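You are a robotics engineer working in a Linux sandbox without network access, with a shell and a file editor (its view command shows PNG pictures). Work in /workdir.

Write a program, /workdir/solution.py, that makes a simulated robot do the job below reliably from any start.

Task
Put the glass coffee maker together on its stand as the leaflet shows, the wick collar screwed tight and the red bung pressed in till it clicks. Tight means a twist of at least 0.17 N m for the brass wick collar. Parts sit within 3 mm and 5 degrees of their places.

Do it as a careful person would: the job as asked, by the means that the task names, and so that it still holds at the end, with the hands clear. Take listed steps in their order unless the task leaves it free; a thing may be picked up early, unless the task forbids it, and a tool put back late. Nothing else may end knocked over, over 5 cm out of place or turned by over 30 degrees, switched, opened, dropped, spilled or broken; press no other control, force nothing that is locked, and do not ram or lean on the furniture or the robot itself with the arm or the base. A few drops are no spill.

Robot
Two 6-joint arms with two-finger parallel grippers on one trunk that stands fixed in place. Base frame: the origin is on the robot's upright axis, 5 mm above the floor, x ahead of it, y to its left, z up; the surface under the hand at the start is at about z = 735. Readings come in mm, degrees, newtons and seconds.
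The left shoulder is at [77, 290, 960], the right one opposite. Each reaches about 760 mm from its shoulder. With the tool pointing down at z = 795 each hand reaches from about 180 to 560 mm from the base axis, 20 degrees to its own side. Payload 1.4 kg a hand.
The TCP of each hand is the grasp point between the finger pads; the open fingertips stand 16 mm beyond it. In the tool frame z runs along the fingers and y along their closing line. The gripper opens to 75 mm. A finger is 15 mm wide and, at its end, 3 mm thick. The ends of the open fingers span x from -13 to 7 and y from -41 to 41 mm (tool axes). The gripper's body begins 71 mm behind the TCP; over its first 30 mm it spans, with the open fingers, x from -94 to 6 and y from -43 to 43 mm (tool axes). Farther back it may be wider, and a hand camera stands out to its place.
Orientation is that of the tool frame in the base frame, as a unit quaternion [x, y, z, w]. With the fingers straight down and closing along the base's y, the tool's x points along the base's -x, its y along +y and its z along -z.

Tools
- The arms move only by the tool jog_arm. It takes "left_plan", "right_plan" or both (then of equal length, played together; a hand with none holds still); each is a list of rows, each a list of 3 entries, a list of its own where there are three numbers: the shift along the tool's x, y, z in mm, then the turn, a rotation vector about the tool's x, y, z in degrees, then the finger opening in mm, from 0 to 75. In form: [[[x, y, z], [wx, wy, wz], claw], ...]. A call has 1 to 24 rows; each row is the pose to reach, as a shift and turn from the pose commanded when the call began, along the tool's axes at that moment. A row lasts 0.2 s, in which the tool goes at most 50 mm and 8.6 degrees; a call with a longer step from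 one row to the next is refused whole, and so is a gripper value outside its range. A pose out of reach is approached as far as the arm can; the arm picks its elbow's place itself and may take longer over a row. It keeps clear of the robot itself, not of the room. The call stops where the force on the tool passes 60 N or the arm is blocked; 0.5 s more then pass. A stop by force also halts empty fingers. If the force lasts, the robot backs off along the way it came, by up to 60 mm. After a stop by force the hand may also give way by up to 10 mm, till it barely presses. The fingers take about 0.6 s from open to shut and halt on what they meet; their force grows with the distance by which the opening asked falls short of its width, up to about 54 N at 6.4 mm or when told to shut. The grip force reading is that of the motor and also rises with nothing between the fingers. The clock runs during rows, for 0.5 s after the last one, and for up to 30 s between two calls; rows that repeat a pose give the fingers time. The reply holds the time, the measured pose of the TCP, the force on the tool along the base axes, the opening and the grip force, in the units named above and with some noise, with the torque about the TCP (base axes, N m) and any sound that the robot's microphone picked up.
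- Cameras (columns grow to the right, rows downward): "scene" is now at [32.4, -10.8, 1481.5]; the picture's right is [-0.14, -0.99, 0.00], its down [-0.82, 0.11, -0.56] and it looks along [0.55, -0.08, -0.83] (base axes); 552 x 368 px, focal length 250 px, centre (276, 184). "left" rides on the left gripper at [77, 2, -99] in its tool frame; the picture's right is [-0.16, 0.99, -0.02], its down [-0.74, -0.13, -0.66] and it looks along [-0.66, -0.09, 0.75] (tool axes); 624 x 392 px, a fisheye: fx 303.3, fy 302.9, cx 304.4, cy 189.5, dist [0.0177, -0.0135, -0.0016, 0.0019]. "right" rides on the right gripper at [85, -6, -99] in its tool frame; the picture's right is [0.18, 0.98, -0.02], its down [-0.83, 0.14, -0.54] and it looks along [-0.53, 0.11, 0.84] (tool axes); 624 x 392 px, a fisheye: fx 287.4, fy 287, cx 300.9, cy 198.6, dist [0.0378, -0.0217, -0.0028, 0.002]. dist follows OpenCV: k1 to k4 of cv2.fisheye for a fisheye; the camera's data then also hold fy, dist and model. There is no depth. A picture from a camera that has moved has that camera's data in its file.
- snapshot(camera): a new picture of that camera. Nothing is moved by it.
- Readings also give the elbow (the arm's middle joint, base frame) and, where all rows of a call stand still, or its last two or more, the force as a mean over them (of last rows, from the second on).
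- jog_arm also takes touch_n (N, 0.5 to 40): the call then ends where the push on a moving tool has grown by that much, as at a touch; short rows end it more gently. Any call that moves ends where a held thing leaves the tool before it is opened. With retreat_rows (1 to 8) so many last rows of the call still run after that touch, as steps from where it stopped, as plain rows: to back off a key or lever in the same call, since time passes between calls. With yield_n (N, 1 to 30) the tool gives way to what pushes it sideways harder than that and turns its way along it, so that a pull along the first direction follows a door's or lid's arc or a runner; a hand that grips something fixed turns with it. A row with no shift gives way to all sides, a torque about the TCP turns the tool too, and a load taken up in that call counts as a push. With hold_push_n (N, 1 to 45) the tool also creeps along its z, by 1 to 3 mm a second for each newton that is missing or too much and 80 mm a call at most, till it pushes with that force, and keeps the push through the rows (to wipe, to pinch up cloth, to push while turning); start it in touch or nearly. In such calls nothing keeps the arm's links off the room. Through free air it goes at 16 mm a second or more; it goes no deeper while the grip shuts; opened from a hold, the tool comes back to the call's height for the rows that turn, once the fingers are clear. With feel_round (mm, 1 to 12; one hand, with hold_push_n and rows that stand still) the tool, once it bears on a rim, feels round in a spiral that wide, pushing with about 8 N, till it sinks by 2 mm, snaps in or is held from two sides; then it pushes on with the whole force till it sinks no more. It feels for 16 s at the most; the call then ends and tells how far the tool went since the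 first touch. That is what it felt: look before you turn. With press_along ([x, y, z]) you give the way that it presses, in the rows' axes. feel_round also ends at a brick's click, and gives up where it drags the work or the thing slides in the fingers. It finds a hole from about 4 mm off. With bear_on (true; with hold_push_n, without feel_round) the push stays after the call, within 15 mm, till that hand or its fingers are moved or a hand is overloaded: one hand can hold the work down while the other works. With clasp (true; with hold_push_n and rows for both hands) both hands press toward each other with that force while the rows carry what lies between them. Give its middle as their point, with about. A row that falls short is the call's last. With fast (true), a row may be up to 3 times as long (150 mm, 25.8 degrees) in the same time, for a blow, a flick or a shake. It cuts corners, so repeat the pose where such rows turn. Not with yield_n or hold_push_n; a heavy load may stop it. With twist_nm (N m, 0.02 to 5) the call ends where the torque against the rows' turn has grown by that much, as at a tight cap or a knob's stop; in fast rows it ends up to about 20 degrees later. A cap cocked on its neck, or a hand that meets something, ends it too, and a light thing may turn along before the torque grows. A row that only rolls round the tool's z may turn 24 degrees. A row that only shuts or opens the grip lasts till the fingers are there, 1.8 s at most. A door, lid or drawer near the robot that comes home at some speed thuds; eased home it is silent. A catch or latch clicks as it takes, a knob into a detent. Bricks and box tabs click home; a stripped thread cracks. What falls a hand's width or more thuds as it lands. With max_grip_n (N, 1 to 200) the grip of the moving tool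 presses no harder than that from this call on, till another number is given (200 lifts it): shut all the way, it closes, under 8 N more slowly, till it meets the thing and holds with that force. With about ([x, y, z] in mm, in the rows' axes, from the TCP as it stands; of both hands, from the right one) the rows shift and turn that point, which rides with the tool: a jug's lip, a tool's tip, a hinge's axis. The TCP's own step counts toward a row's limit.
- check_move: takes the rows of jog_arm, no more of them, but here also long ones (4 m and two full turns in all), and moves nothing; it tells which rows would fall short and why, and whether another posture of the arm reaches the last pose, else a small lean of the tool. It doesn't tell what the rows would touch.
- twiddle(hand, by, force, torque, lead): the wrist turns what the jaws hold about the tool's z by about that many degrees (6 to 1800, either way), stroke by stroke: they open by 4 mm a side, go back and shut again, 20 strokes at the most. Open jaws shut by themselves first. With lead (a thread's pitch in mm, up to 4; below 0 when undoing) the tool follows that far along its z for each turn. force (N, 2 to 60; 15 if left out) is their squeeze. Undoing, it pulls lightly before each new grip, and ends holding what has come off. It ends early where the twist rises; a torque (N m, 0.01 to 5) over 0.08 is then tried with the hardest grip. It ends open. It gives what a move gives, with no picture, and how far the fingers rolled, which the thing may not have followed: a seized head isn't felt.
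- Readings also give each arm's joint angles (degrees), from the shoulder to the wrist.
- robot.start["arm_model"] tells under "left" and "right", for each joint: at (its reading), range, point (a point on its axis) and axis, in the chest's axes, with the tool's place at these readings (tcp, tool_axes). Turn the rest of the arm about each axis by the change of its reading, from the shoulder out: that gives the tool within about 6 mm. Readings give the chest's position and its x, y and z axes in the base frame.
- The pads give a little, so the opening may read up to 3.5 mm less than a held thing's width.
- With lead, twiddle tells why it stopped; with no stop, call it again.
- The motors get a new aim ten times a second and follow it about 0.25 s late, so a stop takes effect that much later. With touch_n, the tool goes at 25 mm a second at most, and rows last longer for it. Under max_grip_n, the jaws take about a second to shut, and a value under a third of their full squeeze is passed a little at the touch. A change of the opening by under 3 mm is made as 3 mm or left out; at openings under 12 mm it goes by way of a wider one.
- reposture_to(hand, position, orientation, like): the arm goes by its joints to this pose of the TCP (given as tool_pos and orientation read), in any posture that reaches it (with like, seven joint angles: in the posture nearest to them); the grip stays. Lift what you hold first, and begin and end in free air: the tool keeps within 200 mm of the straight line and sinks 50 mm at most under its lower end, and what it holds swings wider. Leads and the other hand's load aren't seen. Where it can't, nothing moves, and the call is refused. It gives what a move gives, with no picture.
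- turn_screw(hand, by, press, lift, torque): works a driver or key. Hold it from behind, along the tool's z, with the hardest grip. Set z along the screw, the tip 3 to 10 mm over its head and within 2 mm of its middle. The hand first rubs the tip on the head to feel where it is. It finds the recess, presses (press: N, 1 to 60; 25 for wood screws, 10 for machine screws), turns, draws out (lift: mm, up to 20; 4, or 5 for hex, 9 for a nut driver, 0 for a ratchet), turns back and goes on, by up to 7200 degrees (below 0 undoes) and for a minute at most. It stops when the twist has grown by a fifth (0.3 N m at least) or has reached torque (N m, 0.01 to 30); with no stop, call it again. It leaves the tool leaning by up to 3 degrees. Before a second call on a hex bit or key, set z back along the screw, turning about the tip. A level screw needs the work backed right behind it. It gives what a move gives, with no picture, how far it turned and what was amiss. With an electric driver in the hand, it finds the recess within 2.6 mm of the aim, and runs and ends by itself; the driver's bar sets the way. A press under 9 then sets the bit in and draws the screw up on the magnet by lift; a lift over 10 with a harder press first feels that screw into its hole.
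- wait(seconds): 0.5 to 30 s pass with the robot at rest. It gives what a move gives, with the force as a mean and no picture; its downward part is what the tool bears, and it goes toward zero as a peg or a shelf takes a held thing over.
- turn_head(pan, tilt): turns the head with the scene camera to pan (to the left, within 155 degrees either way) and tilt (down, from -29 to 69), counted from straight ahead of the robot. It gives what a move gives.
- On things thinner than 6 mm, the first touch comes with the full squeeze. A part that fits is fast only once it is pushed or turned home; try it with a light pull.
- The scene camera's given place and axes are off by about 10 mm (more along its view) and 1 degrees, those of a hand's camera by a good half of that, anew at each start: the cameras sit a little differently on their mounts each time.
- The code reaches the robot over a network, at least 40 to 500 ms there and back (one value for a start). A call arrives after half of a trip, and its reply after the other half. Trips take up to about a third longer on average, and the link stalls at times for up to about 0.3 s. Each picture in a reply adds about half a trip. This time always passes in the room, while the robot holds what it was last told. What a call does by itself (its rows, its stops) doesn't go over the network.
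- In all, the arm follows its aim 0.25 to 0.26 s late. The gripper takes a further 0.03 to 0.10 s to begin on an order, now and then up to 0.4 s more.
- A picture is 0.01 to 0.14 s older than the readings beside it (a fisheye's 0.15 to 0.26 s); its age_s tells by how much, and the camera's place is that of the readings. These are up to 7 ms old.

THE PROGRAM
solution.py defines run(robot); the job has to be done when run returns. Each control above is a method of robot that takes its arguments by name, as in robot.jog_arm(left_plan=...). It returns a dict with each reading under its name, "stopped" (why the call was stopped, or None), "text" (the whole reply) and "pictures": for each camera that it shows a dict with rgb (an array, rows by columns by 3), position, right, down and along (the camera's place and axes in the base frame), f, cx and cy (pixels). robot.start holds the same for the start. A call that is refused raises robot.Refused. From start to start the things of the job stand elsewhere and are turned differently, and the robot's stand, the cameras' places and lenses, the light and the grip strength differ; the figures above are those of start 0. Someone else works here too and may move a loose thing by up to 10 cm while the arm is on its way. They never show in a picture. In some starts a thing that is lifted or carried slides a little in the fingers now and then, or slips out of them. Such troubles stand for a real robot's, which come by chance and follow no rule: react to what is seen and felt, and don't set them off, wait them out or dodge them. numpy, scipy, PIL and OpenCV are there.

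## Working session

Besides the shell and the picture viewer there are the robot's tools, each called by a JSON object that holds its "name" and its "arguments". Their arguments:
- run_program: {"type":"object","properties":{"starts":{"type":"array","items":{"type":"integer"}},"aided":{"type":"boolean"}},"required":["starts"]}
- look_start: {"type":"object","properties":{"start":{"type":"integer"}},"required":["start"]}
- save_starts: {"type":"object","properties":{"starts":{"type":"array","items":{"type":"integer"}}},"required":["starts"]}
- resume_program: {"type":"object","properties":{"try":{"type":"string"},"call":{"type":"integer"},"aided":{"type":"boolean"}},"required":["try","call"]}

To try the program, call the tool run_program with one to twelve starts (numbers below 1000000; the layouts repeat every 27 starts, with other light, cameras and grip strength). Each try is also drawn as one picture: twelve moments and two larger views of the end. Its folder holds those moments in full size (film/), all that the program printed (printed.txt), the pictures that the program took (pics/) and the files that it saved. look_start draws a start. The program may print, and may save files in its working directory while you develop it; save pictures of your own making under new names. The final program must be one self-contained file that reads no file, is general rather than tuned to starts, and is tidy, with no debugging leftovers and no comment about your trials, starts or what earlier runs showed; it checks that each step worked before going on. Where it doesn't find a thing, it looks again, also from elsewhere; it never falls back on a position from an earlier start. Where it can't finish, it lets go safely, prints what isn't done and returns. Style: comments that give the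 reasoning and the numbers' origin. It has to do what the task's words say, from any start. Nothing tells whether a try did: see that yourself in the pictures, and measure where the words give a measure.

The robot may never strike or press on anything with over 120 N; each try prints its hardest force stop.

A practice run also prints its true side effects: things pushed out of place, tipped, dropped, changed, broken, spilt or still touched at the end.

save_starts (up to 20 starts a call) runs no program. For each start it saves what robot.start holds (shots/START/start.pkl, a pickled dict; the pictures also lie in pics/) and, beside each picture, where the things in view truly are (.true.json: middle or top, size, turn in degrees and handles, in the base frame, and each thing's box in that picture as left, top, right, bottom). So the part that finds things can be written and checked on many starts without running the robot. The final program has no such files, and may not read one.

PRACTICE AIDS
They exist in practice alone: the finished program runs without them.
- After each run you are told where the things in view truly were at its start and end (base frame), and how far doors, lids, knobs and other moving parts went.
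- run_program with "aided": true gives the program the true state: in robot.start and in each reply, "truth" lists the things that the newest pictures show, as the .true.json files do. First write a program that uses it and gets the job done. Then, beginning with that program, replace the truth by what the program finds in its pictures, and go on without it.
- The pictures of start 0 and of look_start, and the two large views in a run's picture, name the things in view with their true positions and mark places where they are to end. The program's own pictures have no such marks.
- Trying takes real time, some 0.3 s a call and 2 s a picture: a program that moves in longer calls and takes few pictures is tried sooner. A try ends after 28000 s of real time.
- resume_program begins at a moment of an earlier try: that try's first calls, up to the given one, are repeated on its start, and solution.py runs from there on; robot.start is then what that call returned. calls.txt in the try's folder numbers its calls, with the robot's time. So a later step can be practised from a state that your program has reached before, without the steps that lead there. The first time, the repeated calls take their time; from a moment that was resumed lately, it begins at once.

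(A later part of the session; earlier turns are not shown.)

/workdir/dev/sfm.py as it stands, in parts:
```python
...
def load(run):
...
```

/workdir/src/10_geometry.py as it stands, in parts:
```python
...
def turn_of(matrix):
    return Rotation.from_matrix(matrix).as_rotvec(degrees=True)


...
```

```bash
cd /workdir && cat dev/base1.py dev/e4.py dev/vw.py dev/ld.py dev/lib.py dev/t_cal.py dev/t_fit.py; cat dev/fitall.py
```

```text
import numpy as np, cv2, pickle, os, sys
sys.path.insert(0,'/workdir/dev')
from scipy.spatial.transform import Rotation as Rot
from kin import *
DOWN = np.diag([-1.0, 1.0, -1.0])
def Rz(a): return Rot.from_euler('z', a, degrees=True).as_matrix()
def Ry(a): return Rot.from_euler('y', a, degrees=True).as_matrix()
def Rx(a): return Rot.from_euler('x', a, degrees=True).as_matrix()
def ori(yaw=0, pitch=0, roll=0): return Rz(yaw) @ Ry(-pitch) @ DOWN @ Rz(roll)
HP=np.array([[x,y,16] for x in(-13,7) for y in (-41,0,41)]+[[x,y,z] for x in(-94,-44,6) for y in (-45,0,45) for z in(-71,-110)]+[[x,y,-30] for x in(-55,7) for y in (-43,43)]+[[x,y,z] for x in(45,75,110) for y in (-25,25) for z in(-80,-125)],float)
class Dev:
    def __init__(s, robot):
        s.r = robot; s.last = robot.start; s.log = []
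        s.w = {h: 75 for h in ('left', 'right')}
        s.K = {h: Kin(robot.start,h) for h in ('left','right')}
        s.truth={}
        s.note(robot.start)
    def note(s,r):
        for t in r.get('truth') or []: s.truth[t['name'].split()[-1]]=t
    def pose(s, h):
        return np.array(s.last[h + '_tool_pos'], float), Rot.from_quat(s.last[h + '_orientation']).as_matrix()
    def call(s, name, **k):
        r = getattr(s.r, name)(**k)
        if 'left_tool_pos' in r: s.last = r
        s.log.append((name, k, r)); s.note(r)
        return r
    def clear(s,p,R,m=15):
        P=HP@R.T+p
        for n,t in s.truth.items():
            if n=='leaflet': continue
            rad=max(t['size'][:2])/2+m+(15 if n=='stand' else 0)
            if np.any((np.linalg.norm(P[:,:2]-t['centre'][:2],axis=1)<rad)&(P[:,2]<t['foot_top_z'][1]+m)): return False
        zt=s.truth['stand']['foot_top_z'][0]
        return P[:,2].min()>zt+m and P[:,0].max()<660
    def pathok(s,h,p,R,p0=None,R0=None,m=15):
        if p0 is None: p0,R0=s.pose(h)
        q=q6(s.last,h); rv=Rot.from_matrix(R0.T @ R).as_rotvec()
        for t in np.linspace(0,1,16)[1:]:
            pp=p0+(np.array(p)-p0)*t; RR=R0@Rot.from_rotvec(rv*t).as_matrix()
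            q,e=s.K[h].ik(pp,RR,q)
            if e>0.5 or q[2]<25 or abs(q[3])>85 or abs(q[5])>110 or not 10<q[4]<170 or not s.clear(pp,RR,m): return False
        return True
    def move(s, h, p, R=None, w=None, step=35, ang=7, hold=0, **k):
        p0, R0 = s.pose(h)
        p = np.array(p, float); R = R0 if R is None else R
        if w is not None: s.w[h] = w
        d = R0.T @ (p - p0); rv = Rot.from_matrix(R0.T @ R).as_rotvec(degrees=True)
        n = max(1, int(np.ceil(max(np.linalg.norm(d) / step, np.linalg.norm(rv) / ang))))
        if n + hold > 24:
            s.move(h, (p0 + p) / 2, R0 @ Rot.from_rotvec(rv / 2, degrees=True).as_matrix(), None, step, ang, 0, **k)
            return s.move(h, p, R, None, step, ang, hold, **k)
        rows = [[list(d * min(i, n) / n), list(rv * min(i, n) / n), s.w[h]] for i in range(1, n + 1 + hold)]
        r = s.call('jog_arm', **{h + '_plan': rows}, **k)
        if r['stopped']: print('STOPPED', r['stopped'])
        return r
    def snap(s,h): return s.call('snapshot',camera=h)
    def save(s):
        pickle.dump((s.r.start, s.log), open('log.pkl', 'wb'))
def run(robot):
    d = Dev(robot)
    def via(h,p,R,m=12):
        if not d.clear(np.array(p,float),R,m): print('not clear',h,p); return False
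        if d.pathok(h,p,R,m=m): d.move(h,p,R,hold=2); return True
        p0,R0=d.pose(h)
        for z in (900,1000):
            a=np.array([p0[0]-25,p0[1],max(z,p0[2])]);b=np.array([p[0]-25,p[1],max(z,p[2])])
            if d.pathok(h,a,R0,m=m) and d.pathok(h,b,R,a,R0,m=m) and d.pathok(h,p,R,b,R,m=m):
                d.move(h,a,R0);d.move(h,b,R);d.move(h,p,R,hold=2); return True
        print('no path',h,p); return False
    try:
        for h,sg in (('left',1),('right',-1)):
            d.move(h,[480,sg*260,1080],ori(-10 if sg>0 else 15,65))
            for w in (75,60,45,30,15,0):
                p,R=d.pose(h); d.move(h,p,R,w=w,hold=4); d.snap(h)
            d.move(h,p,R,w=75,hold=4)
        d.move('right',[400,-110,1030],ori(70,50))
        for o in (ori(-20,30),ori(-20,70),ori(-60,30)):
            d.move('left',[440,30,990],o,hold=2); d.snap('right')
        d.move('right',[380,-170,1050],ori(70,50)); d.move('left',[440,30,1000],ori(-20,50),hold=2); d.snap('right'); d.snap('scene')
        for h,sg in (('left',1),('right',-1)): d.move(h,[250,sg*520,1000],ori(sg*30,20))
        zt=d.truth['stand']['foot_top_z'][0]
        for h,sg in (('left',1),('right',-1)):
            for n,t in d.truth.items():
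                if n=='leaflet': continue
                c=np.array(t['centre'],float)
                if c[1]*sg<-(200 if n=='stand' else 0): continue
                az=np.degrees(np.arctan2(c[1]-sg*300,c[0]-60)); top=t['foot_top_z'][1]; rad=max(t['size'][:2])/2
                L=[(rad+35,zt+52,42,0),(rad+35,zt+52,42,30),(5,top+36,5,0),(-35,top+36,0,0)]
                if n=='globe': L=[(95,zt+90,48,0),(95,zt+135,48,25),(10,top+36,25,0),(-20,top+36,15,0),(95,zt+60,45,-20)]
                if n=='funnel': L=[(85,zt+175,48,0),(85,zt+130,48,20),(0,top+36,30,0),(80,top+20,45,0)]
                if n=='rod': L=[(60,zt+100,48,0),(60,zt+70,48,0),(0,top+36,20,0)]
                if n=='stand': L=[(140,zt+75,45,0),(140,zt+75,45,30),(140,zt+75,45,-30),(50,top+36,20,0),(10,top+36,15,0),(0,top+80,15,0),(140,zt+110,35,0)]
                for back,z,pitch,dy in L:
                    a=np.radians(az+dy); p=np.array([c[0]-back*np.cos(a),c[1]-back*np.sin(a),z])
                    if via(h,p,ori(az+dy,pitch)): d.snap(h); print(len([1 for l in d.log if l[0]=='snapshot' and l[1]['camera']!='scene'])-1,h,n,back,pitch,dy)
            p,R=d.pose(h); d.move(h,[p[0]-60,p[1],max(p[2],1000)],ori(-sg*10,30))
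            d.move(h,[250,sg*520,1000],ori(sg*30,20))
    finally:
        d.save()
exec(open('/workdir/dev/lib.py').read())
def loadv(run,E=None):
    st,log=pickle.load(open(f'{run}/log.pkl','rb')); M={h:ArmModel(st,h) for h in HANDS}; V=[];last=st
    if E is not None:
        for h in HANDS: M[h].error[:]=E[h]
    truth={}
    for t in st.get('truth') or []: truth[t['name'].split()[-1]]=t
    for n,k,r in log:
        for t in r.get('truth') or []: truth[t['name'].split()[-1]]=t
        if n=='snapshot' and k['camera']!='scene': h=k['camera'];V.append(View(h,r['pictures'][h],last,M));V[-1].truth=dict(truth)
        elif 'left_tool_pos' in r: last=r
    return st,M,V
def grid(ims,cols,out='v/a.png'):
    H=max(i.shape[0] for i in ims);W=max(i.shape[1] for i in ims);rows=-(-len(ims)//cols)
    g=np.zeros((rows*H,cols*W,3),np.uint8)
    for k,i in enumerate(ims): g[k//cols*H:k//cols*H+i.shape[0],k%cols*W:k%cols*W+i.shape[1]]=i
    cv2.imwrite(out,g[...,::-1])
def lab(im,t):
    im=np.ascontiguousarray(im);cv2.putText(im,str(t),(24,14),0,0.5,(255,255,0),1);return im
def bright(im,g=0.7): return (255*(im/255.)**g).astype(np.uint8)
def calv(run,cal): return loadv(run,pickle.load(open(f'{cal}/cal.pkl','rb'))[0])
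def plane(v,o,ex,ey,xr,yr,sc=4,tick=10,g=0.7):
    xs=np.arange(xr[0],xr[1],1/sc);ys=np.arange(yr[1],yr[0],-1/sc)
    P=np.asarray(o,float)+xs[None,:,None]*np.asarray(ex,float)+ys[:,None,None]*np.asarray(ey,float)
    uv=v.pixels(P).astype(np.float32)
    im=bright(cv2.remap(v.rgb,uv[...,0],uv[...,1],cv2.INTER_CUBIC),g).copy()
    for x in range(int(np.ceil(xr[0]/tick))*tick,int(xr[1]),tick):
        u=int(round((x-xr[0])*sc))
        for y in range(int(np.ceil(yr[0]/tick))*tick,int(yr[1]),tick):
            w=int(round((yr[1]-y)*sc)); im[max(w-1,0):w+1,max(u-1,0):u+1]=(0,255,0)
        if x%(2*tick)==0: cv2.putText(im,str(x),(u-8,im.shape[0]-3),0,0.35,(255,255,0),1)
    for y in range(int(np.ceil(yr[0]/tick))*tick,int(yr[1]),tick): cv2.putText(im,str(y),(0,int((yr[1]-y)*sc)+3),0,0.35,(255,255,0),1)
    return im
def side(v,c,r,z0,z1,sc,tick=10):
    c=np.array(c,float);d=unit((c-v.T[:3,3])*[1,1,0]);return plane(v,c,np.cross(d,UP),UP,(-r,r),(z0,z1),sc,tick)
def overlay(v,items,half=None,sc=4,others=(),size=400):
    shape,T=items[0];c=v.pixels(apply(T,[0,0,shape.height/2]))
    if half is None: half=1.25*max(shape.radius*1.2,shape.height/2)*300/np.linalg.norm(T[:3,3]-v.T[:3,3])
    sc=size/2/half
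    A=np.array([[-sc,0,size/2+sc*c[0]],[0,-sc,size/2+sc*c[1]]]) if v.name!='scene' else np.array([[sc,0,size/2-sc*c[0]],[0,sc,size/2-sc*c[1]]])
    im=bright(cv2.warpAffine(v.rgb,A,(size,size),flags=cv2.INTER_CUBIC)).copy()
    for k,(shape,T) in enumerate(items):
        P,_=visible_edges(v,shape,T,list(others)+[it for j,it in enumerate(items) if j!=k])
        for p in v.pixels(apply(T,P))@A[:,:2].T+A[:,2]: cv2.circle(im,tuple(np.round(p*16).astype(int)),14,(0,255,0) if k==0 else (0,255,255),-1,cv2.LINE_AA,4)
    return im
def tpose(t): return pose(t['centre'][:2]+[t['foot_top_z'][0]],turn([0,0,t['yaw']+90]) if 'stand' in t['name'] else np.eye(3))
I4=np.eye(4)
exec(open('/workdir/dev/fitall.py').read().split("if __name__")[0])
def loadall():
    R,xs=pickle.load(open('dev/all.pkl','rb'));out=[]
    for s,(X,P) in zip((0,5),R):
        _,M,A=calv(f'runs/004_start{s}',f'runs/004_start{s}');_,_,B=calv(f'runs/005_start{s}',f'runs/004_start{s}');last={}
        for v in A+B[16:]:
            v.dq=v.joints-last.get(v.name,v.joints);last[v.name]=v.joints;v.T=campose(M[v.name],v,X[v.name])
        out.append((A,B,P))
    return out
import glob,pickle,sys,time,os
import numpy as np
np.set_printoptions(precision=2,suppress=True,linewidth=200)
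for _f in sorted(glob.glob('/workdir/src/*.py')): exec(compile(open(_f).read(),_f,'exec'))
exec(open('/workdir/dev/vw.py').read())
ref=pickle.load(open('dev/mounts.pkl','rb'))
for i,s in enumerate((0,5)):
    st,M,V=loadv(f'runs/004_start{s}');mt={}
    for j,h in enumerate(HANDS):
        for n in (8,12,48):
            t=time.time();mt[h]=fit_mount(M[h],[v for v in V if v.name==h][:n]);print(h,n,mt[h][0],mt[h][2],np.sqrt(np.diag(np.linalg.inv(mt[h][1]))),time.time()-t)
        D=inverse(M[h].mount)@ref[2*i+j];print('   ref',D[:3,3],turn_of(D[:3,:3]))
        M[h].error[6:12]=mt[h][0]
    for v in V: v.place(M[v.name]);v.mask_gripper()
    if i==0: grid([np.where(v.open[...,None],v.rgb,v.rgb//2+np.uint8([0,60,0])) for v in (V[0],V[50])],2)
    X,n=adjust_bundle(M,V,mt);print(n)
    for h in HANDS: print(h,M[h].error)
    pickle.dump(({h:M[h].error for h in HANDS},X),open(f'runs/004_start{s}/cal.pkl','wb'))
exec(open('/workdir/dev/vw.py').read())
ims=[]
for s in (0,5):
    _,_,A=calv(f'runs/004_start{s}',f'runs/004_start{s}');_,_,B=calv(f'runs/005_start{s}',f'runs/004_start{s}')
    for n,sh in SHAPES.items():
        T=tpose(A[0].truth[n]);c=apply(T,[0,0,sh.height/2])
        for h in HANDS:
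            vs=[v for v in A+B[12:] if v.name==h and v.sees(c[None])[0] and v.truth[n]['centre']==A[0].truth[n]['centre']];vs=sorted(vs,key=lambda v:np.linalg.norm(v.T[:3,3]-c))[:14]
            if len(vs)<4: continue
            t=time.time();f=fit_shape(sh,T,[8,8,6,0,0,0],[(v,I4,()) for v in vs]);t=time.time()-t
            print(s,n,h,T[:3,3],'err',f.T[:3,3]-T[:3,3],'%.2f'%f.share,f.count,'d %.0f'%np.linalg.norm(vs[0].T[:3,3]-c),'%.2fs'%t)
# joint fit of shape dimensions, part places and arm errors to edges in many views
exec(open('/workdir/dev/vw.py').read())
from scipy.sparse.linalg import spsolve
class PShape:
    """edges with identifiers; circles (cx,r,z), walls (cx,r0,z0,r1,z1), segments (p,q,normal-dirs)"""
    def __init__(s,sh,circles,walls,segs=()):
        s.sh=sh;s.C=np.array(circles,float).reshape(-1,3);s.W=np.array(walls,float).reshape(-1,5);s.S=np.array(segs,float).reshape(-1,6);s.height=sh.height;s.radius=sh.radius
        s.n=2*len(s.C)+2*len(s.W)+2*len(s.S)+1;s.x=np.zeros(s.n)
    def distance(s,p): return s.sh.distance(p)
    def full(s,eye,sp):
        P=[];T=[];D=[];k=0
        def add(p,t,d):
            dd=np.zeros((len(p),s.n,3))
            for j,v in d: dd[:,j]+=v
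            P.append(p);T.append(t);D.append(dd)
        for cx,r,z in s.C:
            a=np.linspace(0,2*np.pi,max(8,int(2*np.pi*r/sp)),endpoint=False);e=np.c_[np.cos(a),np.sin(a),0*a]
            add(r*e+[cx,0,z],np.c_[-np.sin(a),np.cos(a),0*a],[(k,e),(k+1,UP),(s.n-1,np.array([float(cx==15),0,0]))]);k+=2
        for cx,r0,z0,r1,z1 in s.W:
            E=eye-[cx,0,0];c=(r0+(r1-r0)/(z1-z0)*(E[2]-z0))/np.hypot(E[0],E[1])
            if abs(c)<.97:
                n=max(1,int(np.hypot(r1-r0,z1-z0)/sp));t=(np.arange(n)[:,None]+.5)/n
                for a in np.arctan2(E[1],E[0])+np.arccos(c)*np.array([1,-1]):
                    e=np.array([np.cos(a),np.sin(a),0]);f=r0*e+[cx,0,z0];h=r1*e+[cx,0,z1]
                    add(f+t*(h-f),np.tile(unit(h-f),(n,1)),[(k,(1-t)*e),(k+1,t*e),(s.n-1,np.array([float(cx==15),0,0]))])
            k+=2
        for g in s.S:
            for m in (1,-1):
                p,q=g[:3]*[1,m,1],g[3:]*[1,m,1];n=max(1,int(np.linalg.norm(q-p)/sp));t=(np.arange(n)[:,None]+.5)/n
                add(p+t*(q-p),np.tile(unit(q-p),(n,1)),[(k,m*np.cross(unit(q-p),UP)),(k+1,UP)])
            k+=2
        P,T,D=np.vstack(P),np.vstack(T),np.vstack(D);return P,T,D
    def edges(s,eye,sp):
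        P,T,D=s.full(eye,sp);s.lastD=D;return P,np.c_[T,np.arange(len(P))]
def box(p,c,h,r=0):
    q=np.abs(p-c)-h;q[...,:2]+=r
    d=np.hypot(np.maximum(q[...,0],0),np.maximum(q[...,1],0))+np.minimum(np.maximum(q[...,0],q[...,1]),0)-r
    return np.maximum(d,q[...,2])
class St:
    height=90;radius=85
    ring=Lathe([(29,73),(38,73),(38,83),(31.5,83),(29,79)],[],[]);post=Lathe([(0,14),(9,14),(9,20),(6,23),(6,86),(0,90)],[],[])
    def distance(s,p):
        m=np.stack([p[...,0],np.abs(p[...,1]),p[...,2]],-1)
        return np.min([box(p,[0,0,7],[85,58,7],18),s.ring.distance(p-[15,0,0]),s.post.distance(p-[68,0,0]),box(m,[19,30,17],[29,3.5,3]),box(m,[45,0,17],[3.5,33,3]),box(m,[58,0,78],[8,5,4])],0)
PS={n:PShape(sh,[(0,*c) for c in sh.circles],[(0,*w) for w in sh.walls]) for n,sh in SHAPES.items()}
PS['stand']=PShape(St(),[(15,38,83),(15,38,73),(15,31.5,83),(15,29,73)],[(15,38,73,38,83),(68,6,25,6,72)],
  [(-85,0,14,-85,40,14),(-67,58,14,67,58,14),(85,40,14,85,0,14),(-85,0,0,-85,40,0),(-67,58,0,67,58,0),(-8,26.5,20,40,26.5,20),(41.5,25,20,41.5,0,20),(-8,36,20,15,35,20),(-28,31,20,-12,27.3,20),(-8,26.5,14,40,26.5,14),(41.5,25,14,41.5,0,14)])
NE=13+3+2+9+6
def campose(m,v,x):
    m.error[:]=x[:13];pts=m.points.copy();tool=m.tool.copy()
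    q=m.true_joints(v.joints);q=q+x[27:33]*np.sign(v.dq);T,P,A=m.chain(q)
    ua,fa=unit(P[2]-P[1]),unit(P[3]-P[2])
    sh=x[18]*ua+x[19]*fa+x[20]*A[1]+x[21]*A[4]+x[22]*A[5]+x[23]*unit(np.cross(A[1],UP))
    T=shifted(T,sh)
    # twists between the pitch joints
    for k,(pv,ax) in enumerate(((P[1],unit(np.cross(A[1],UP))),(P[2],ua),(P[3],fa))):
        R=turn(ax*x[24+k]);T=pose(pv-R@pv,R)@T
    R=turn([x[16],x[17],0]);b=m.points[0];T=pose(b-R@b+x[13:16],R)@T
    return T@inverse(m.chain(v.joints)[0])@v.read@m.mount_error()
def setup(starts):
    D=[]
    for s in starts:
        _,M,A=calv(f'runs/004_start{s}',f'runs/004_start{s}');_,_,B=calv(f'runs/005_start{s}',f'runs/004_start{s}')
        V=A+B[16:]
        last={}
        for v in V: v.models=M;v.dq=v.joints-last.get(v.name,v.joints);last[v.name]=v.joints
        t0=A[0].truth;X={h:np.r_[M[h].error,np.zeros(NE-13)] for h in HANDS};mt={h:fit_mount(M[h],[v for v in A if v.name==h]) for h in HANDS}
        parts={}
        for n,ps in PS.items():
            T=tpose(t0[n]);c=apply(T,[0,0,ps.height/2])
            vs=[v for v in V if v.sees(c[None])[0] and v.truth[n]['centre']==t0[n]['centre'] and np.linalg.norm(v.T[:3,3]-c)<420];vs=sorted(vs,key=lambda v:np.linalg.norm(v.T[:3,3]-c))
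            class W:
                height=ps.height;distance=ps.distance
                def edges(s,e,sp): return ps.full(e,sp)[:2]
            parts[n]=dict(truth=T,T=fit_shape(W(),T,[8,8,6,0,0,2 if n=='stand' else 0],[(v,I4,()) for v in vs[:12]]).T,vs=vs[:60])
        D.append(dict(M=M,V=V,X=X,mt=mt,parts=parts))
    return D
def solve(D,ext,tsig,reaches,shape=True):
    names=list(PS);so={};k=0
    for n in names: so[n]=k;k+=PS[n].n
    NS=k;per=2*NE+4*len(names);N=NS+per*len(D)
    for R in reaches:
        H=np.zeros((N,N));g=np.zeros(N);stat=[];cnt=np.zeros(N)
        for di,d in enumerate(D):
            o=NS+per*di
            for v in d['V']:
                m=d['M'][v.name];x=d['X'][v.name];J=[]
                v.T=T0=campose(m,v,x);v.hands={}
                for e in np.eye(NE)*.01:
                    T1=campose(m,v,x+e);J.append(np.r_[T1[:3,3]-T0[:3,3],np.radians(turn_of(T1[:3,:3]@T0[:3,:3].T))]/.01)
                v.J=np.array(J).T;m.error[:]=x[:13]
            for pi,n in enumerate(names):
                p=d['parts'][n];ps=PS[n];T=p['T']
                for v in p['vs']:
                    P,Tn=visible_edges(v,ps,T,[(PS[k],q['T']) for k,q in d['parts'].items() if k!=n and np.linalg.norm(q['T'][:3,3]-T[:3,3])<200])
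                    if len(P)<5: continue
                    Dd=ps.lastD[Tn[:,3].astype(int)];P=P+np.einsum('nkj,k->nj',Dd,ps.x);W=apply(T,P)
                    pr,gr=edge_profiles(v,W,Tn[:,:3]@T[:3,:3].T,R);pl,he=peak(pr*np.exp(-.5*((np.arange(pr.shape[1])/2-R)/R)**2) if R>2 else pr);miss=.5*pl-R
                    ok=(abs(miss)<R-.4)&(he>FAINT_EDGE);w=ok*he/(he+3*FAINT_EDGE)/(1+(miss/(R/3.))**2)**2
                    Jc=-np.c_[gr,np.cross(W-v.T[:3,3],gr)]@v.J
                    J=np.c_[np.einsum('nkj,nj->nk',Dd,gr@T[:3,:3]),Jc,gr,np.radians(np.cross(W-T[:3,3],gr)[:,2])]
                    idx=np.r_[so[n]+np.arange(ps.n),o+NE*HANDS.index(v.name)+np.arange(NE),o+2*NE+4*pi+np.arange(4)]
                    H[np.ix_(idx,idx)]+=J.T@(J*w[:,None]);g[idx]+=J.T@(w*miss);stat.append(miss[he>3*FAINT_EDGE])
                ii=o+2*NE+4*pi+np.arange(4);ww=np.array([1/tsig**2]*3+[1e4 if n!='stand' else .01])
                H[ii,ii]+=ww;g[ii]-=ww*np.r_[T[:3,3]-p['truth'][:3,3],turn_of(T[:3,:3]@p['truth'][:3,:3].T)[2]]
            for hi,h in enumerate(HANDS):
                ii=o+NE*hi+np.arange(NE);sg=np.r_[ERROR_SPREAD,ext];H[ii,ii]+=sg**-2;g[ii]-=d['X'][h]*sg**-2
                ii=ii[6:12];H[np.ix_(ii,ii)]+=d['mt'][h][1]*3;g[ii]-=3*d['mt'][h][1]@(d['X'][h][6:12]-d['mt'][h][0])
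        for n in names:
            ii=so[n]+np.arange(PS[n].n);w=1 if shape else 1e6;H[ii,ii]+=w;g[ii]-=w*PS[n].x*(1 if shape else 0)
        st=np.linalg.solve(H,g)
        for n in names: PS[n].x+=st[so[n]:so[n]+PS[n].n]
        for di,d in enumerate(D):
            o=NS+per*di
            for hi,h in enumerate(HANDS): d['X'][h]+=st[o+NE*hi:o+NE*hi+NE]
            for pi,n in enumerate(names):
                y=st[o+2*NE+4*pi:][:4];T=d['parts'][n]['T'];d['parts'][n]['T']=pose(T[:3,3]+y[:3],turn([0,0,y[3]])@T[:3,:3])
        stat=np.concatenate(stat);print(R,len(stat),'med %.3f'%np.median(abs(stat)),'in %.3f'%np.mean(abs(stat)<.5),flush=True)
def report(D):
    for d in D:
        for h in HANDS: x=d['X'][h];print(h,'off',x[:6],'mount',x[6:12],'sag %.2f'%x[12],'\n     base',x[13:18],'len',x[18:24],'twist',x[24:27],'dir',x[27:33])
        print('  ',{n:np.round(p['T'][:3,3]-p['truth'][:3,3],1).tolist() for n,p in d['parts'].items()})
def shapes():
    for n,ps in PS.items():
        print(n);k=0
        for c in ps.C: print('   circle',c[1:],'->',c[1:]+ps.x[k:k+2]);k+=2
        if n=='globe': print('   ball',ps.x[k+2:-1].reshape(-1,2).mean(1))
        for w in ps.W[:1 if n=='globe' else 9]: print('   wall',w[1:],'->',w[[1,3]]+ps.x[k:k+2]);k+=2
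        for g in ps.S: print('   seg',g,'n',np.cross(unit(g[3:]-g[:3]),UP)[:2],ps.x[k:k+2]);k+=2
        if n=='stand': print('  ring x',15+ps.x[-1])
if __name__=='__main__':
    D=setup((0,5));ext=np.r_[[6]*3,[.5]*2,[2]*6,[.3]*3,[.1]*6]
    solve(D,ext,20,[6,5,4,3,3]);solve(D,ext,.3,[4,4,3,3,2,2,2]);report(D);shapes()
    pickle.dump(([(d['X'],{n:p['T'] for n,p in d['parts'].items()}) for d in D],{n:p.x for n,p in PS.items()}),open('dev/all.pkl','wb'))
```

View /workdir/start0/pics/000_scene.png

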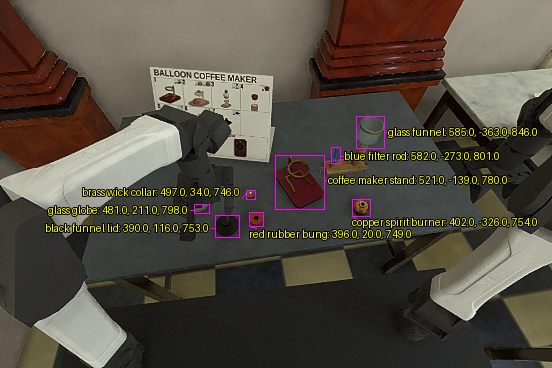

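```bash
cd /workdir && cat shots/0/pics/*scene.true.json | head -c 3000; echo; ls runs/003_start0 runs/003_start0/pics | head -40; cat runs/005_start0/calls.txt | head -20; python3 -c "
import pickle
st=pickle.load(open('shots/0/start.pkl','rb'))
print({k:v for k,v in st.items() if k not in('pictures',)})
print({k:{a:b for a,b in v.items() if a!='rgb'} for k,v in st['pictures'].items()})
"
```

```text
{"time_s": 0.0, "things": [{"name": "coffee maker stand", "centre": [521.0, -139.0, 780.0], "size": [116.0, 170.0, 90.0], "yaw": -68.0, "tilt": 0, "foot_top_z": [735.0, 825.0], "box": [275, 155, 324, 209]}, {"name": "copper spirit burner", "centre": [402.0, -326.0, 754.0], "size": [52.0, 52.0, 38.0], "yaw": -110.0, "tilt": 0, "foot_top_z": [735.0, 773.0], "box": [352, 199, 370, 216]}, {"name": "glass globe", "centre": [481.0, 211.0, 798.0], "size": [88.0, 83.0, 125.0], "yaw": -94.0, "tilt": 0, "foot_top_z": [735.0, 860.0], "box": [194, 204, 209, 213]}, {"name": "glass funnel", "centre": [585.0, -363.0, 846.0], "size": [74.0, 74.0, 192.0], "yaw": -88.0, "tilt": 0, "foot_top_z": [750.0, 942.0], "box": [356, 116, 384, 148]}, {"name": "blue filter rod", "centre": [582.0, -273.0, 801.0], "size": [22.0, 22.0, 98.0], "yaw": -88.0, "tilt": 0, "foot_top_z": [752.0, 850.0], "box": [331, 147, 340, 163]}, {"name": "black funnel lid", "centre": [390.0, 116.0, 753.0], "size": [76.0, 76.0, 35.0], "yaw": -119.0, "tilt": 0, "foot_top_z": [735.0, 770.0], "box": [215, 215, 239, 237]}, {"name": "brass wick collar", "centre": [497.0, 34.0, 746.0], "size": [30.0, 30.0, 22.0], "yaw": -81.0, "tilt": 0, "foot_top_z": [735.0, 757.0], "box": [246, 190, 255, 199]}, {"name": "red rubber bung", "centre": [396.0, 20.0, 749.0], "size": [44.0, 44.0, 27.0], "yaw": -116.0, "tilt": 0, "foot_top_z": [735.0, 762.0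], "box": [249, 212, 263, 226]}]}
runs/003_start0:
calls.txt
film
film.png
log.pkl
pics
printed.txt
solution.py

runs/003_start0/pics:
000_left.json
000_left.png
000_right.json
000_right.png
000_scene.json
000_scene.png
003_left.json
003_left.png
006_left.json
006_left.png
008_left.json
008_left.png
010_left.json
010_left.png
013_left.json
013_left.png
015_left.json
015_left.png
017_left.json
017_left.png
020_left.json
020_left.png
022_left.json
022_left.png
026_left.json
026_left.png
029_left.json
029_left.png
031_left.json
031_left.png
1 2.7 s jog_arm
2 4.6 s jog_arm
3 5.0 s snapshot
4 7.3 s jog_arm
5 7.8 s snapshot
6 10.0 s jog_arm
7 10.5 s snapshot
8 12.8 s jog_arm
9 13.1 s snapshot
10 15.4 s jog_arm
11 15.8 s snapshot
12 18.1 s jog_arm
13 18.5 s snapshot
14 20.7 s jog_arm
15 23.8 s jog_arm
16 25.7 s jog_arm
17 26.1 s snapshot
18 28.4 s jog_arm
19 28.8 s snapshot
20 31.1 s jog_arm
{'stopped': None, 'text': 'time_s: 0.0\nleft_tool_pos: [310.5, 119.7, 957.5]\nleft_orientation: [0.002, 1.0, -0.002, -0.001]\nleft_force: [0.3, 0.0, 0.1]\nleft_wrist_torque: [-0.01, 0.01, 0.01]\nleft_width: 74.9\nleft_grasp_force: 0.1\nleft_joint angles: [31.3, 16.2, 0.0, 91.2, 72.6, 89.7, 31.2]\nleft_elbow: [140.0, 251.0, 1213.8]\nright_tool_pos: [299.2, -554.8, 957.1]\nright_orientation: [0.002, 1.0, -0.006, 0.0]\nright_force: [-0.2, 1.4, -0.3]\nright_wrist_torque: [-0.01, 0.01, 0.01]\nright_width: 74.9\nright_grasp_force: 0.0\nright_joint angles: [-41.7, 23.9, 0.0, 80.7, 74.9, 90.6, -41.5]\nright_elbow: [154.9, -385.0, 1201.0]\nchest position: [0.1, -0.1, 959.8]\nchest axes: [[1.0, -0.0005, 0.0], [0.0005, 1.0, 0.0], [0.0, 0.0, 1.0]]\nhead pan, tilt: [-7.8, 56.3]', 'time_s': 0.0, 'left_tool_pos': [310.5, 119.7, 957.5], 'left_orientation': [0.002, 1.0, -0.002, -0.001], 'left_force': [0.3,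 0.0, 0.1], 'left_wrist_torque': [-0.01, 0.01, 0.01], 'left_width': 74.9, 'left_grasp_force': 0.1, 'left_joint angles': [31.3, 16.2, 0.0, 91.2, 72.6, 89.7, 31.2], 'left_elbow': [140.0, 251.0, 1213.8], 'right_tool_pos': [299.2, -554.8, 957.1], 'right_orientation': [0.002, 1.0, -0.006, 0.0], 'right_force': [-0.2, 1.4, -0.3], 'right_wrist_torque': [-0.01, 0.01, 0.01], 'right_width': 74.9, 'right_grasp_force': 0.0, 'right_joint angles': [-41.7, 23.9, 0.0, 80.7, 74.9, 90.6, -41.5], 'right_elbow': [154.9, -385.0, 1201.0], 'chest position': [0.1, -0.1, 959.8], 'chest axes': [[1.0, -0.0005, 0.0], [0.0005, 1.0, 0.0], [0.0, 0.0, 1.0]], 'head pan, tilt': [-7.8, 56.3], 'arm_model': {'left': {'at': [31.34, 16.17, 0.0, 91.19, 72.64, 89.75, 31.21], 'range': [[-148.0, 173.0], [-88.0, 118.0], [0.0, 0.0], [2.0, 175.0], [-88.0, 88.0], [2.0, 178.0], [-118.0, 118.0]], 'point': [[60.0, 300.0, -40.9], [77.1, 289.6, 0.0], [77.1, 289.6, 0.0], [139.9, 251.3, 253.6], [354.9, 120.4, 237.7], [388.6, 99.8, 163.7], [354.8, 120.3, 128.4]], 'axis': [[0.0, 0.0, -1.0], [0.5202, 0.8541, 0.0], [0.0, 0.0, 0.0], [0.5202, 0.8541, 0.0], [0.5202, 0.8541, 0.0], [0.8541, -0.5202, 0.0], [0.0023, 0.0038, 1.0]], 'slides': [False, False, False, False, False, False, False], 'tcp': [310.5, 119.9, -2.5], 'tool_axes': [[-1.0, 0.0024, 0.0023], [0.0024, 1.0, -0.0038], [-0.0023, -0.0038, -1.0]]}, 'right': {'at': [-41.68, 23.93, 0.0, 80.7, 74.92, 90.57, -41.47], 'range': [[-148.0, 173.0], [-88.0, 118.0], [0.0, 0.0], [2.0, 175.0], [-88.0, 88.0], [2.0, 178.0], [-118.0, 118.0]], 'point': [[60.0, -300.0, -40.9], [75.0, -313.3, 0.0], [75.0, -313.3, 0.0], [154.9, -384.5, 241.3], [343.3, -552.2, 237.5], [373.2, -578.9, 163.8], [343.7, -553.1, 128.2]], 'axis': [[0.0, 0.0, 1.0], [0.665, 0.7468, 0.0], [0.0, 0.0, 0.0], [0.665, 0.7468, 0.0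], [0.665, 0.7468, 0.0], [-0.7468, 0.665, -0.0077], [-0.0009, -0.0125, -0.9999]], 'slides': [False, False, False, False, False, False, False], 'tcp': [299.6, -554.6, -2.8], 'tool_axes': [[-1.0, 0.0037, 0.0008], [0.0037, 0.9999, -0.0125], [-0.0009, -0.0125, -0.9999]]}}}
{'scene': {'position': array([  32.4,  -10.8, 1481.5]), 'right': array([-0.1365, -0.9906,  0.    ]), 'down': array([-0.8238,  0.1135, -0.5554]), 'along': array([ 0.5503, -0.0758, -0.8316]), 'f': 249.5, 'cx': 276.0, 'cy': 184.0, 'age_s': 0.036}, 'right': {'position': array([ 214.1, -558.1, 1056.8]), 'right': array([-0.1752,  0.9845,  0.0075]), 'down': array([0.8282, 0.1433, 0.5419]), 'along': array([ 0.5324,  0.1012, -0.8405]), 'f': 287.4, 'cx': 300.9, 'cy': 198.6, 'fy': 287.0, 'dist': array([ 0.0378, -0.0217, -0.0028,  0.002 ]), 'model': 'fisheye', 'age_s': 0.181}, 'left': {'position': array([ 233.9,  122.8, 1057.2]), 'right': array([0.1613, 0.9868, 0.0136]), 'down': array([ 0.7379, -0.1297,  0.6624]), 'along': array([ 0.6554, -0.0969, -0.749 ]), 'f': 303.3, 'cx': 304.4, 'cy': 189.5, 'fy': 302.9, 'dist': array([ 0.0177, -0.0135, -0.0016,  0.0019]), 'model': 'fisheye', 'age_s': 0.184}}
```

```bash
cd /workdir && cat > dev/t1.py <<'EOF'
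exec(open('/workdir/dev/vw.py').read())
R,xs=pickle.load(open('dev/all.pkl','rb'))
for X,P in R:
    for h in HANDS: x=X[h];print(h,'off',x[:6],'mount',x[6:12],'sag %.2f'%x[12],'\n     base',x[13:18],'len',x[18:24],'twist',x[24:27],'dir',x[27:33])
    for n,T in P.items(): print(n,T[:3,3],turn_of(T[:3,:3]))
EOF
python3 dev/t1.py
```

```text
left off [-0.01  0.   -0.    0.17  0.14 -0.2 ] mount [-9.21  1.52 -6.25 -0.08  0.46 -0.32] sag 0.09 
     base [-0.14 -1.17 -3.08  0.01 -0.98] len [-0.29  0.67  1.01  0.41 -0.14  0.4 ] twist [-0.07  0.04 -0.07] dir [-0.08 -0.01  0.    0.01 -0.01 -0.01]
right off [ 0.94  0.24  0.1  -3.32  3.97  1.4 ] mount [-2.56  0.93  3.37 -0.46  0.24 -0.33] sag -0.16 
     base [-11.85   5.5   -0.88   0.25  -0.98] len [-0.41 -0.22  0.36 -0.12 -0.28  0.36] twist [ 0.02 -0.05 -0.03] dir [-0.09  0.    0.   -0.    0.   -0.  ]
collar [496.52  34.06 735.15] [-0. -0. -0.]
burner [ 401.89 -325.88  734.83] [ 0.  0. -0.]
bung [395.77  20.15 734.95] [0. 0. 0.]
lid [390.28 116.2  734.63] [0. 0. 0.]
globe [480.95 210.97 735.11] [-0.  0. -0.]
funnel [ 585.28 -363.08  750.08] [-0.  0.  0.]
rod [ 581.86 -273.32  751.97] [-0.  0. -0.]
stand [ 521.48 -139.11  735.31] [ 0.    0.   21.99]
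left off [-0.26  0.7  -0.69 -3.11 -0.79 -0.92] mount [ 4.89  2.08  5.41 -0.02  0.31  0.11] sag -0.32 
     base [-16.66  -0.53  -3.57   0.26  -1.29] len [-0.78 -0.49  0.47  0.53  0.26  0.98] twist [ 0.01  0.02 -0.06] dir [-0.08  0.01  0.01 -0.02 -0.03  0.01]
right off [-0.4   0.32  0.74 -1.56 -0.75  5.43] mount [ 4.97 -3.48  0.67  0.39  0.21  0.08] sag 0.09 
     base [-2.01 -3.63  0.26  0.14 -1.44] len [-0.25  0.84  0.48 -0.38  1.18  0.18] twist [-0.02  0.   -0.04] dir [-0.07 -0.01  0.01  0.01 -0.03 -0.04]
collar [395.33 152.77 731.75] [0. 0. 0.]
burner [473.6   51.19 731.9 ] [ 0.  0. -0.]
bung [462.85 164.72 731.91] [-0.  0.  0.]
lid [ 352.1  -207.54  731.91] [ 0.  0. -0.]
globe [563.23 191.95 732.07] [-0. -0. -0.]
funnel [ 538.35 -348.2   747.07] [0. 0. 0.]
rod [ 541.03 -258.32  749.05] [ 0.  0. -0.]
stand [480.56 -96.54 732.35] [-0.    0.   -9.68]
```

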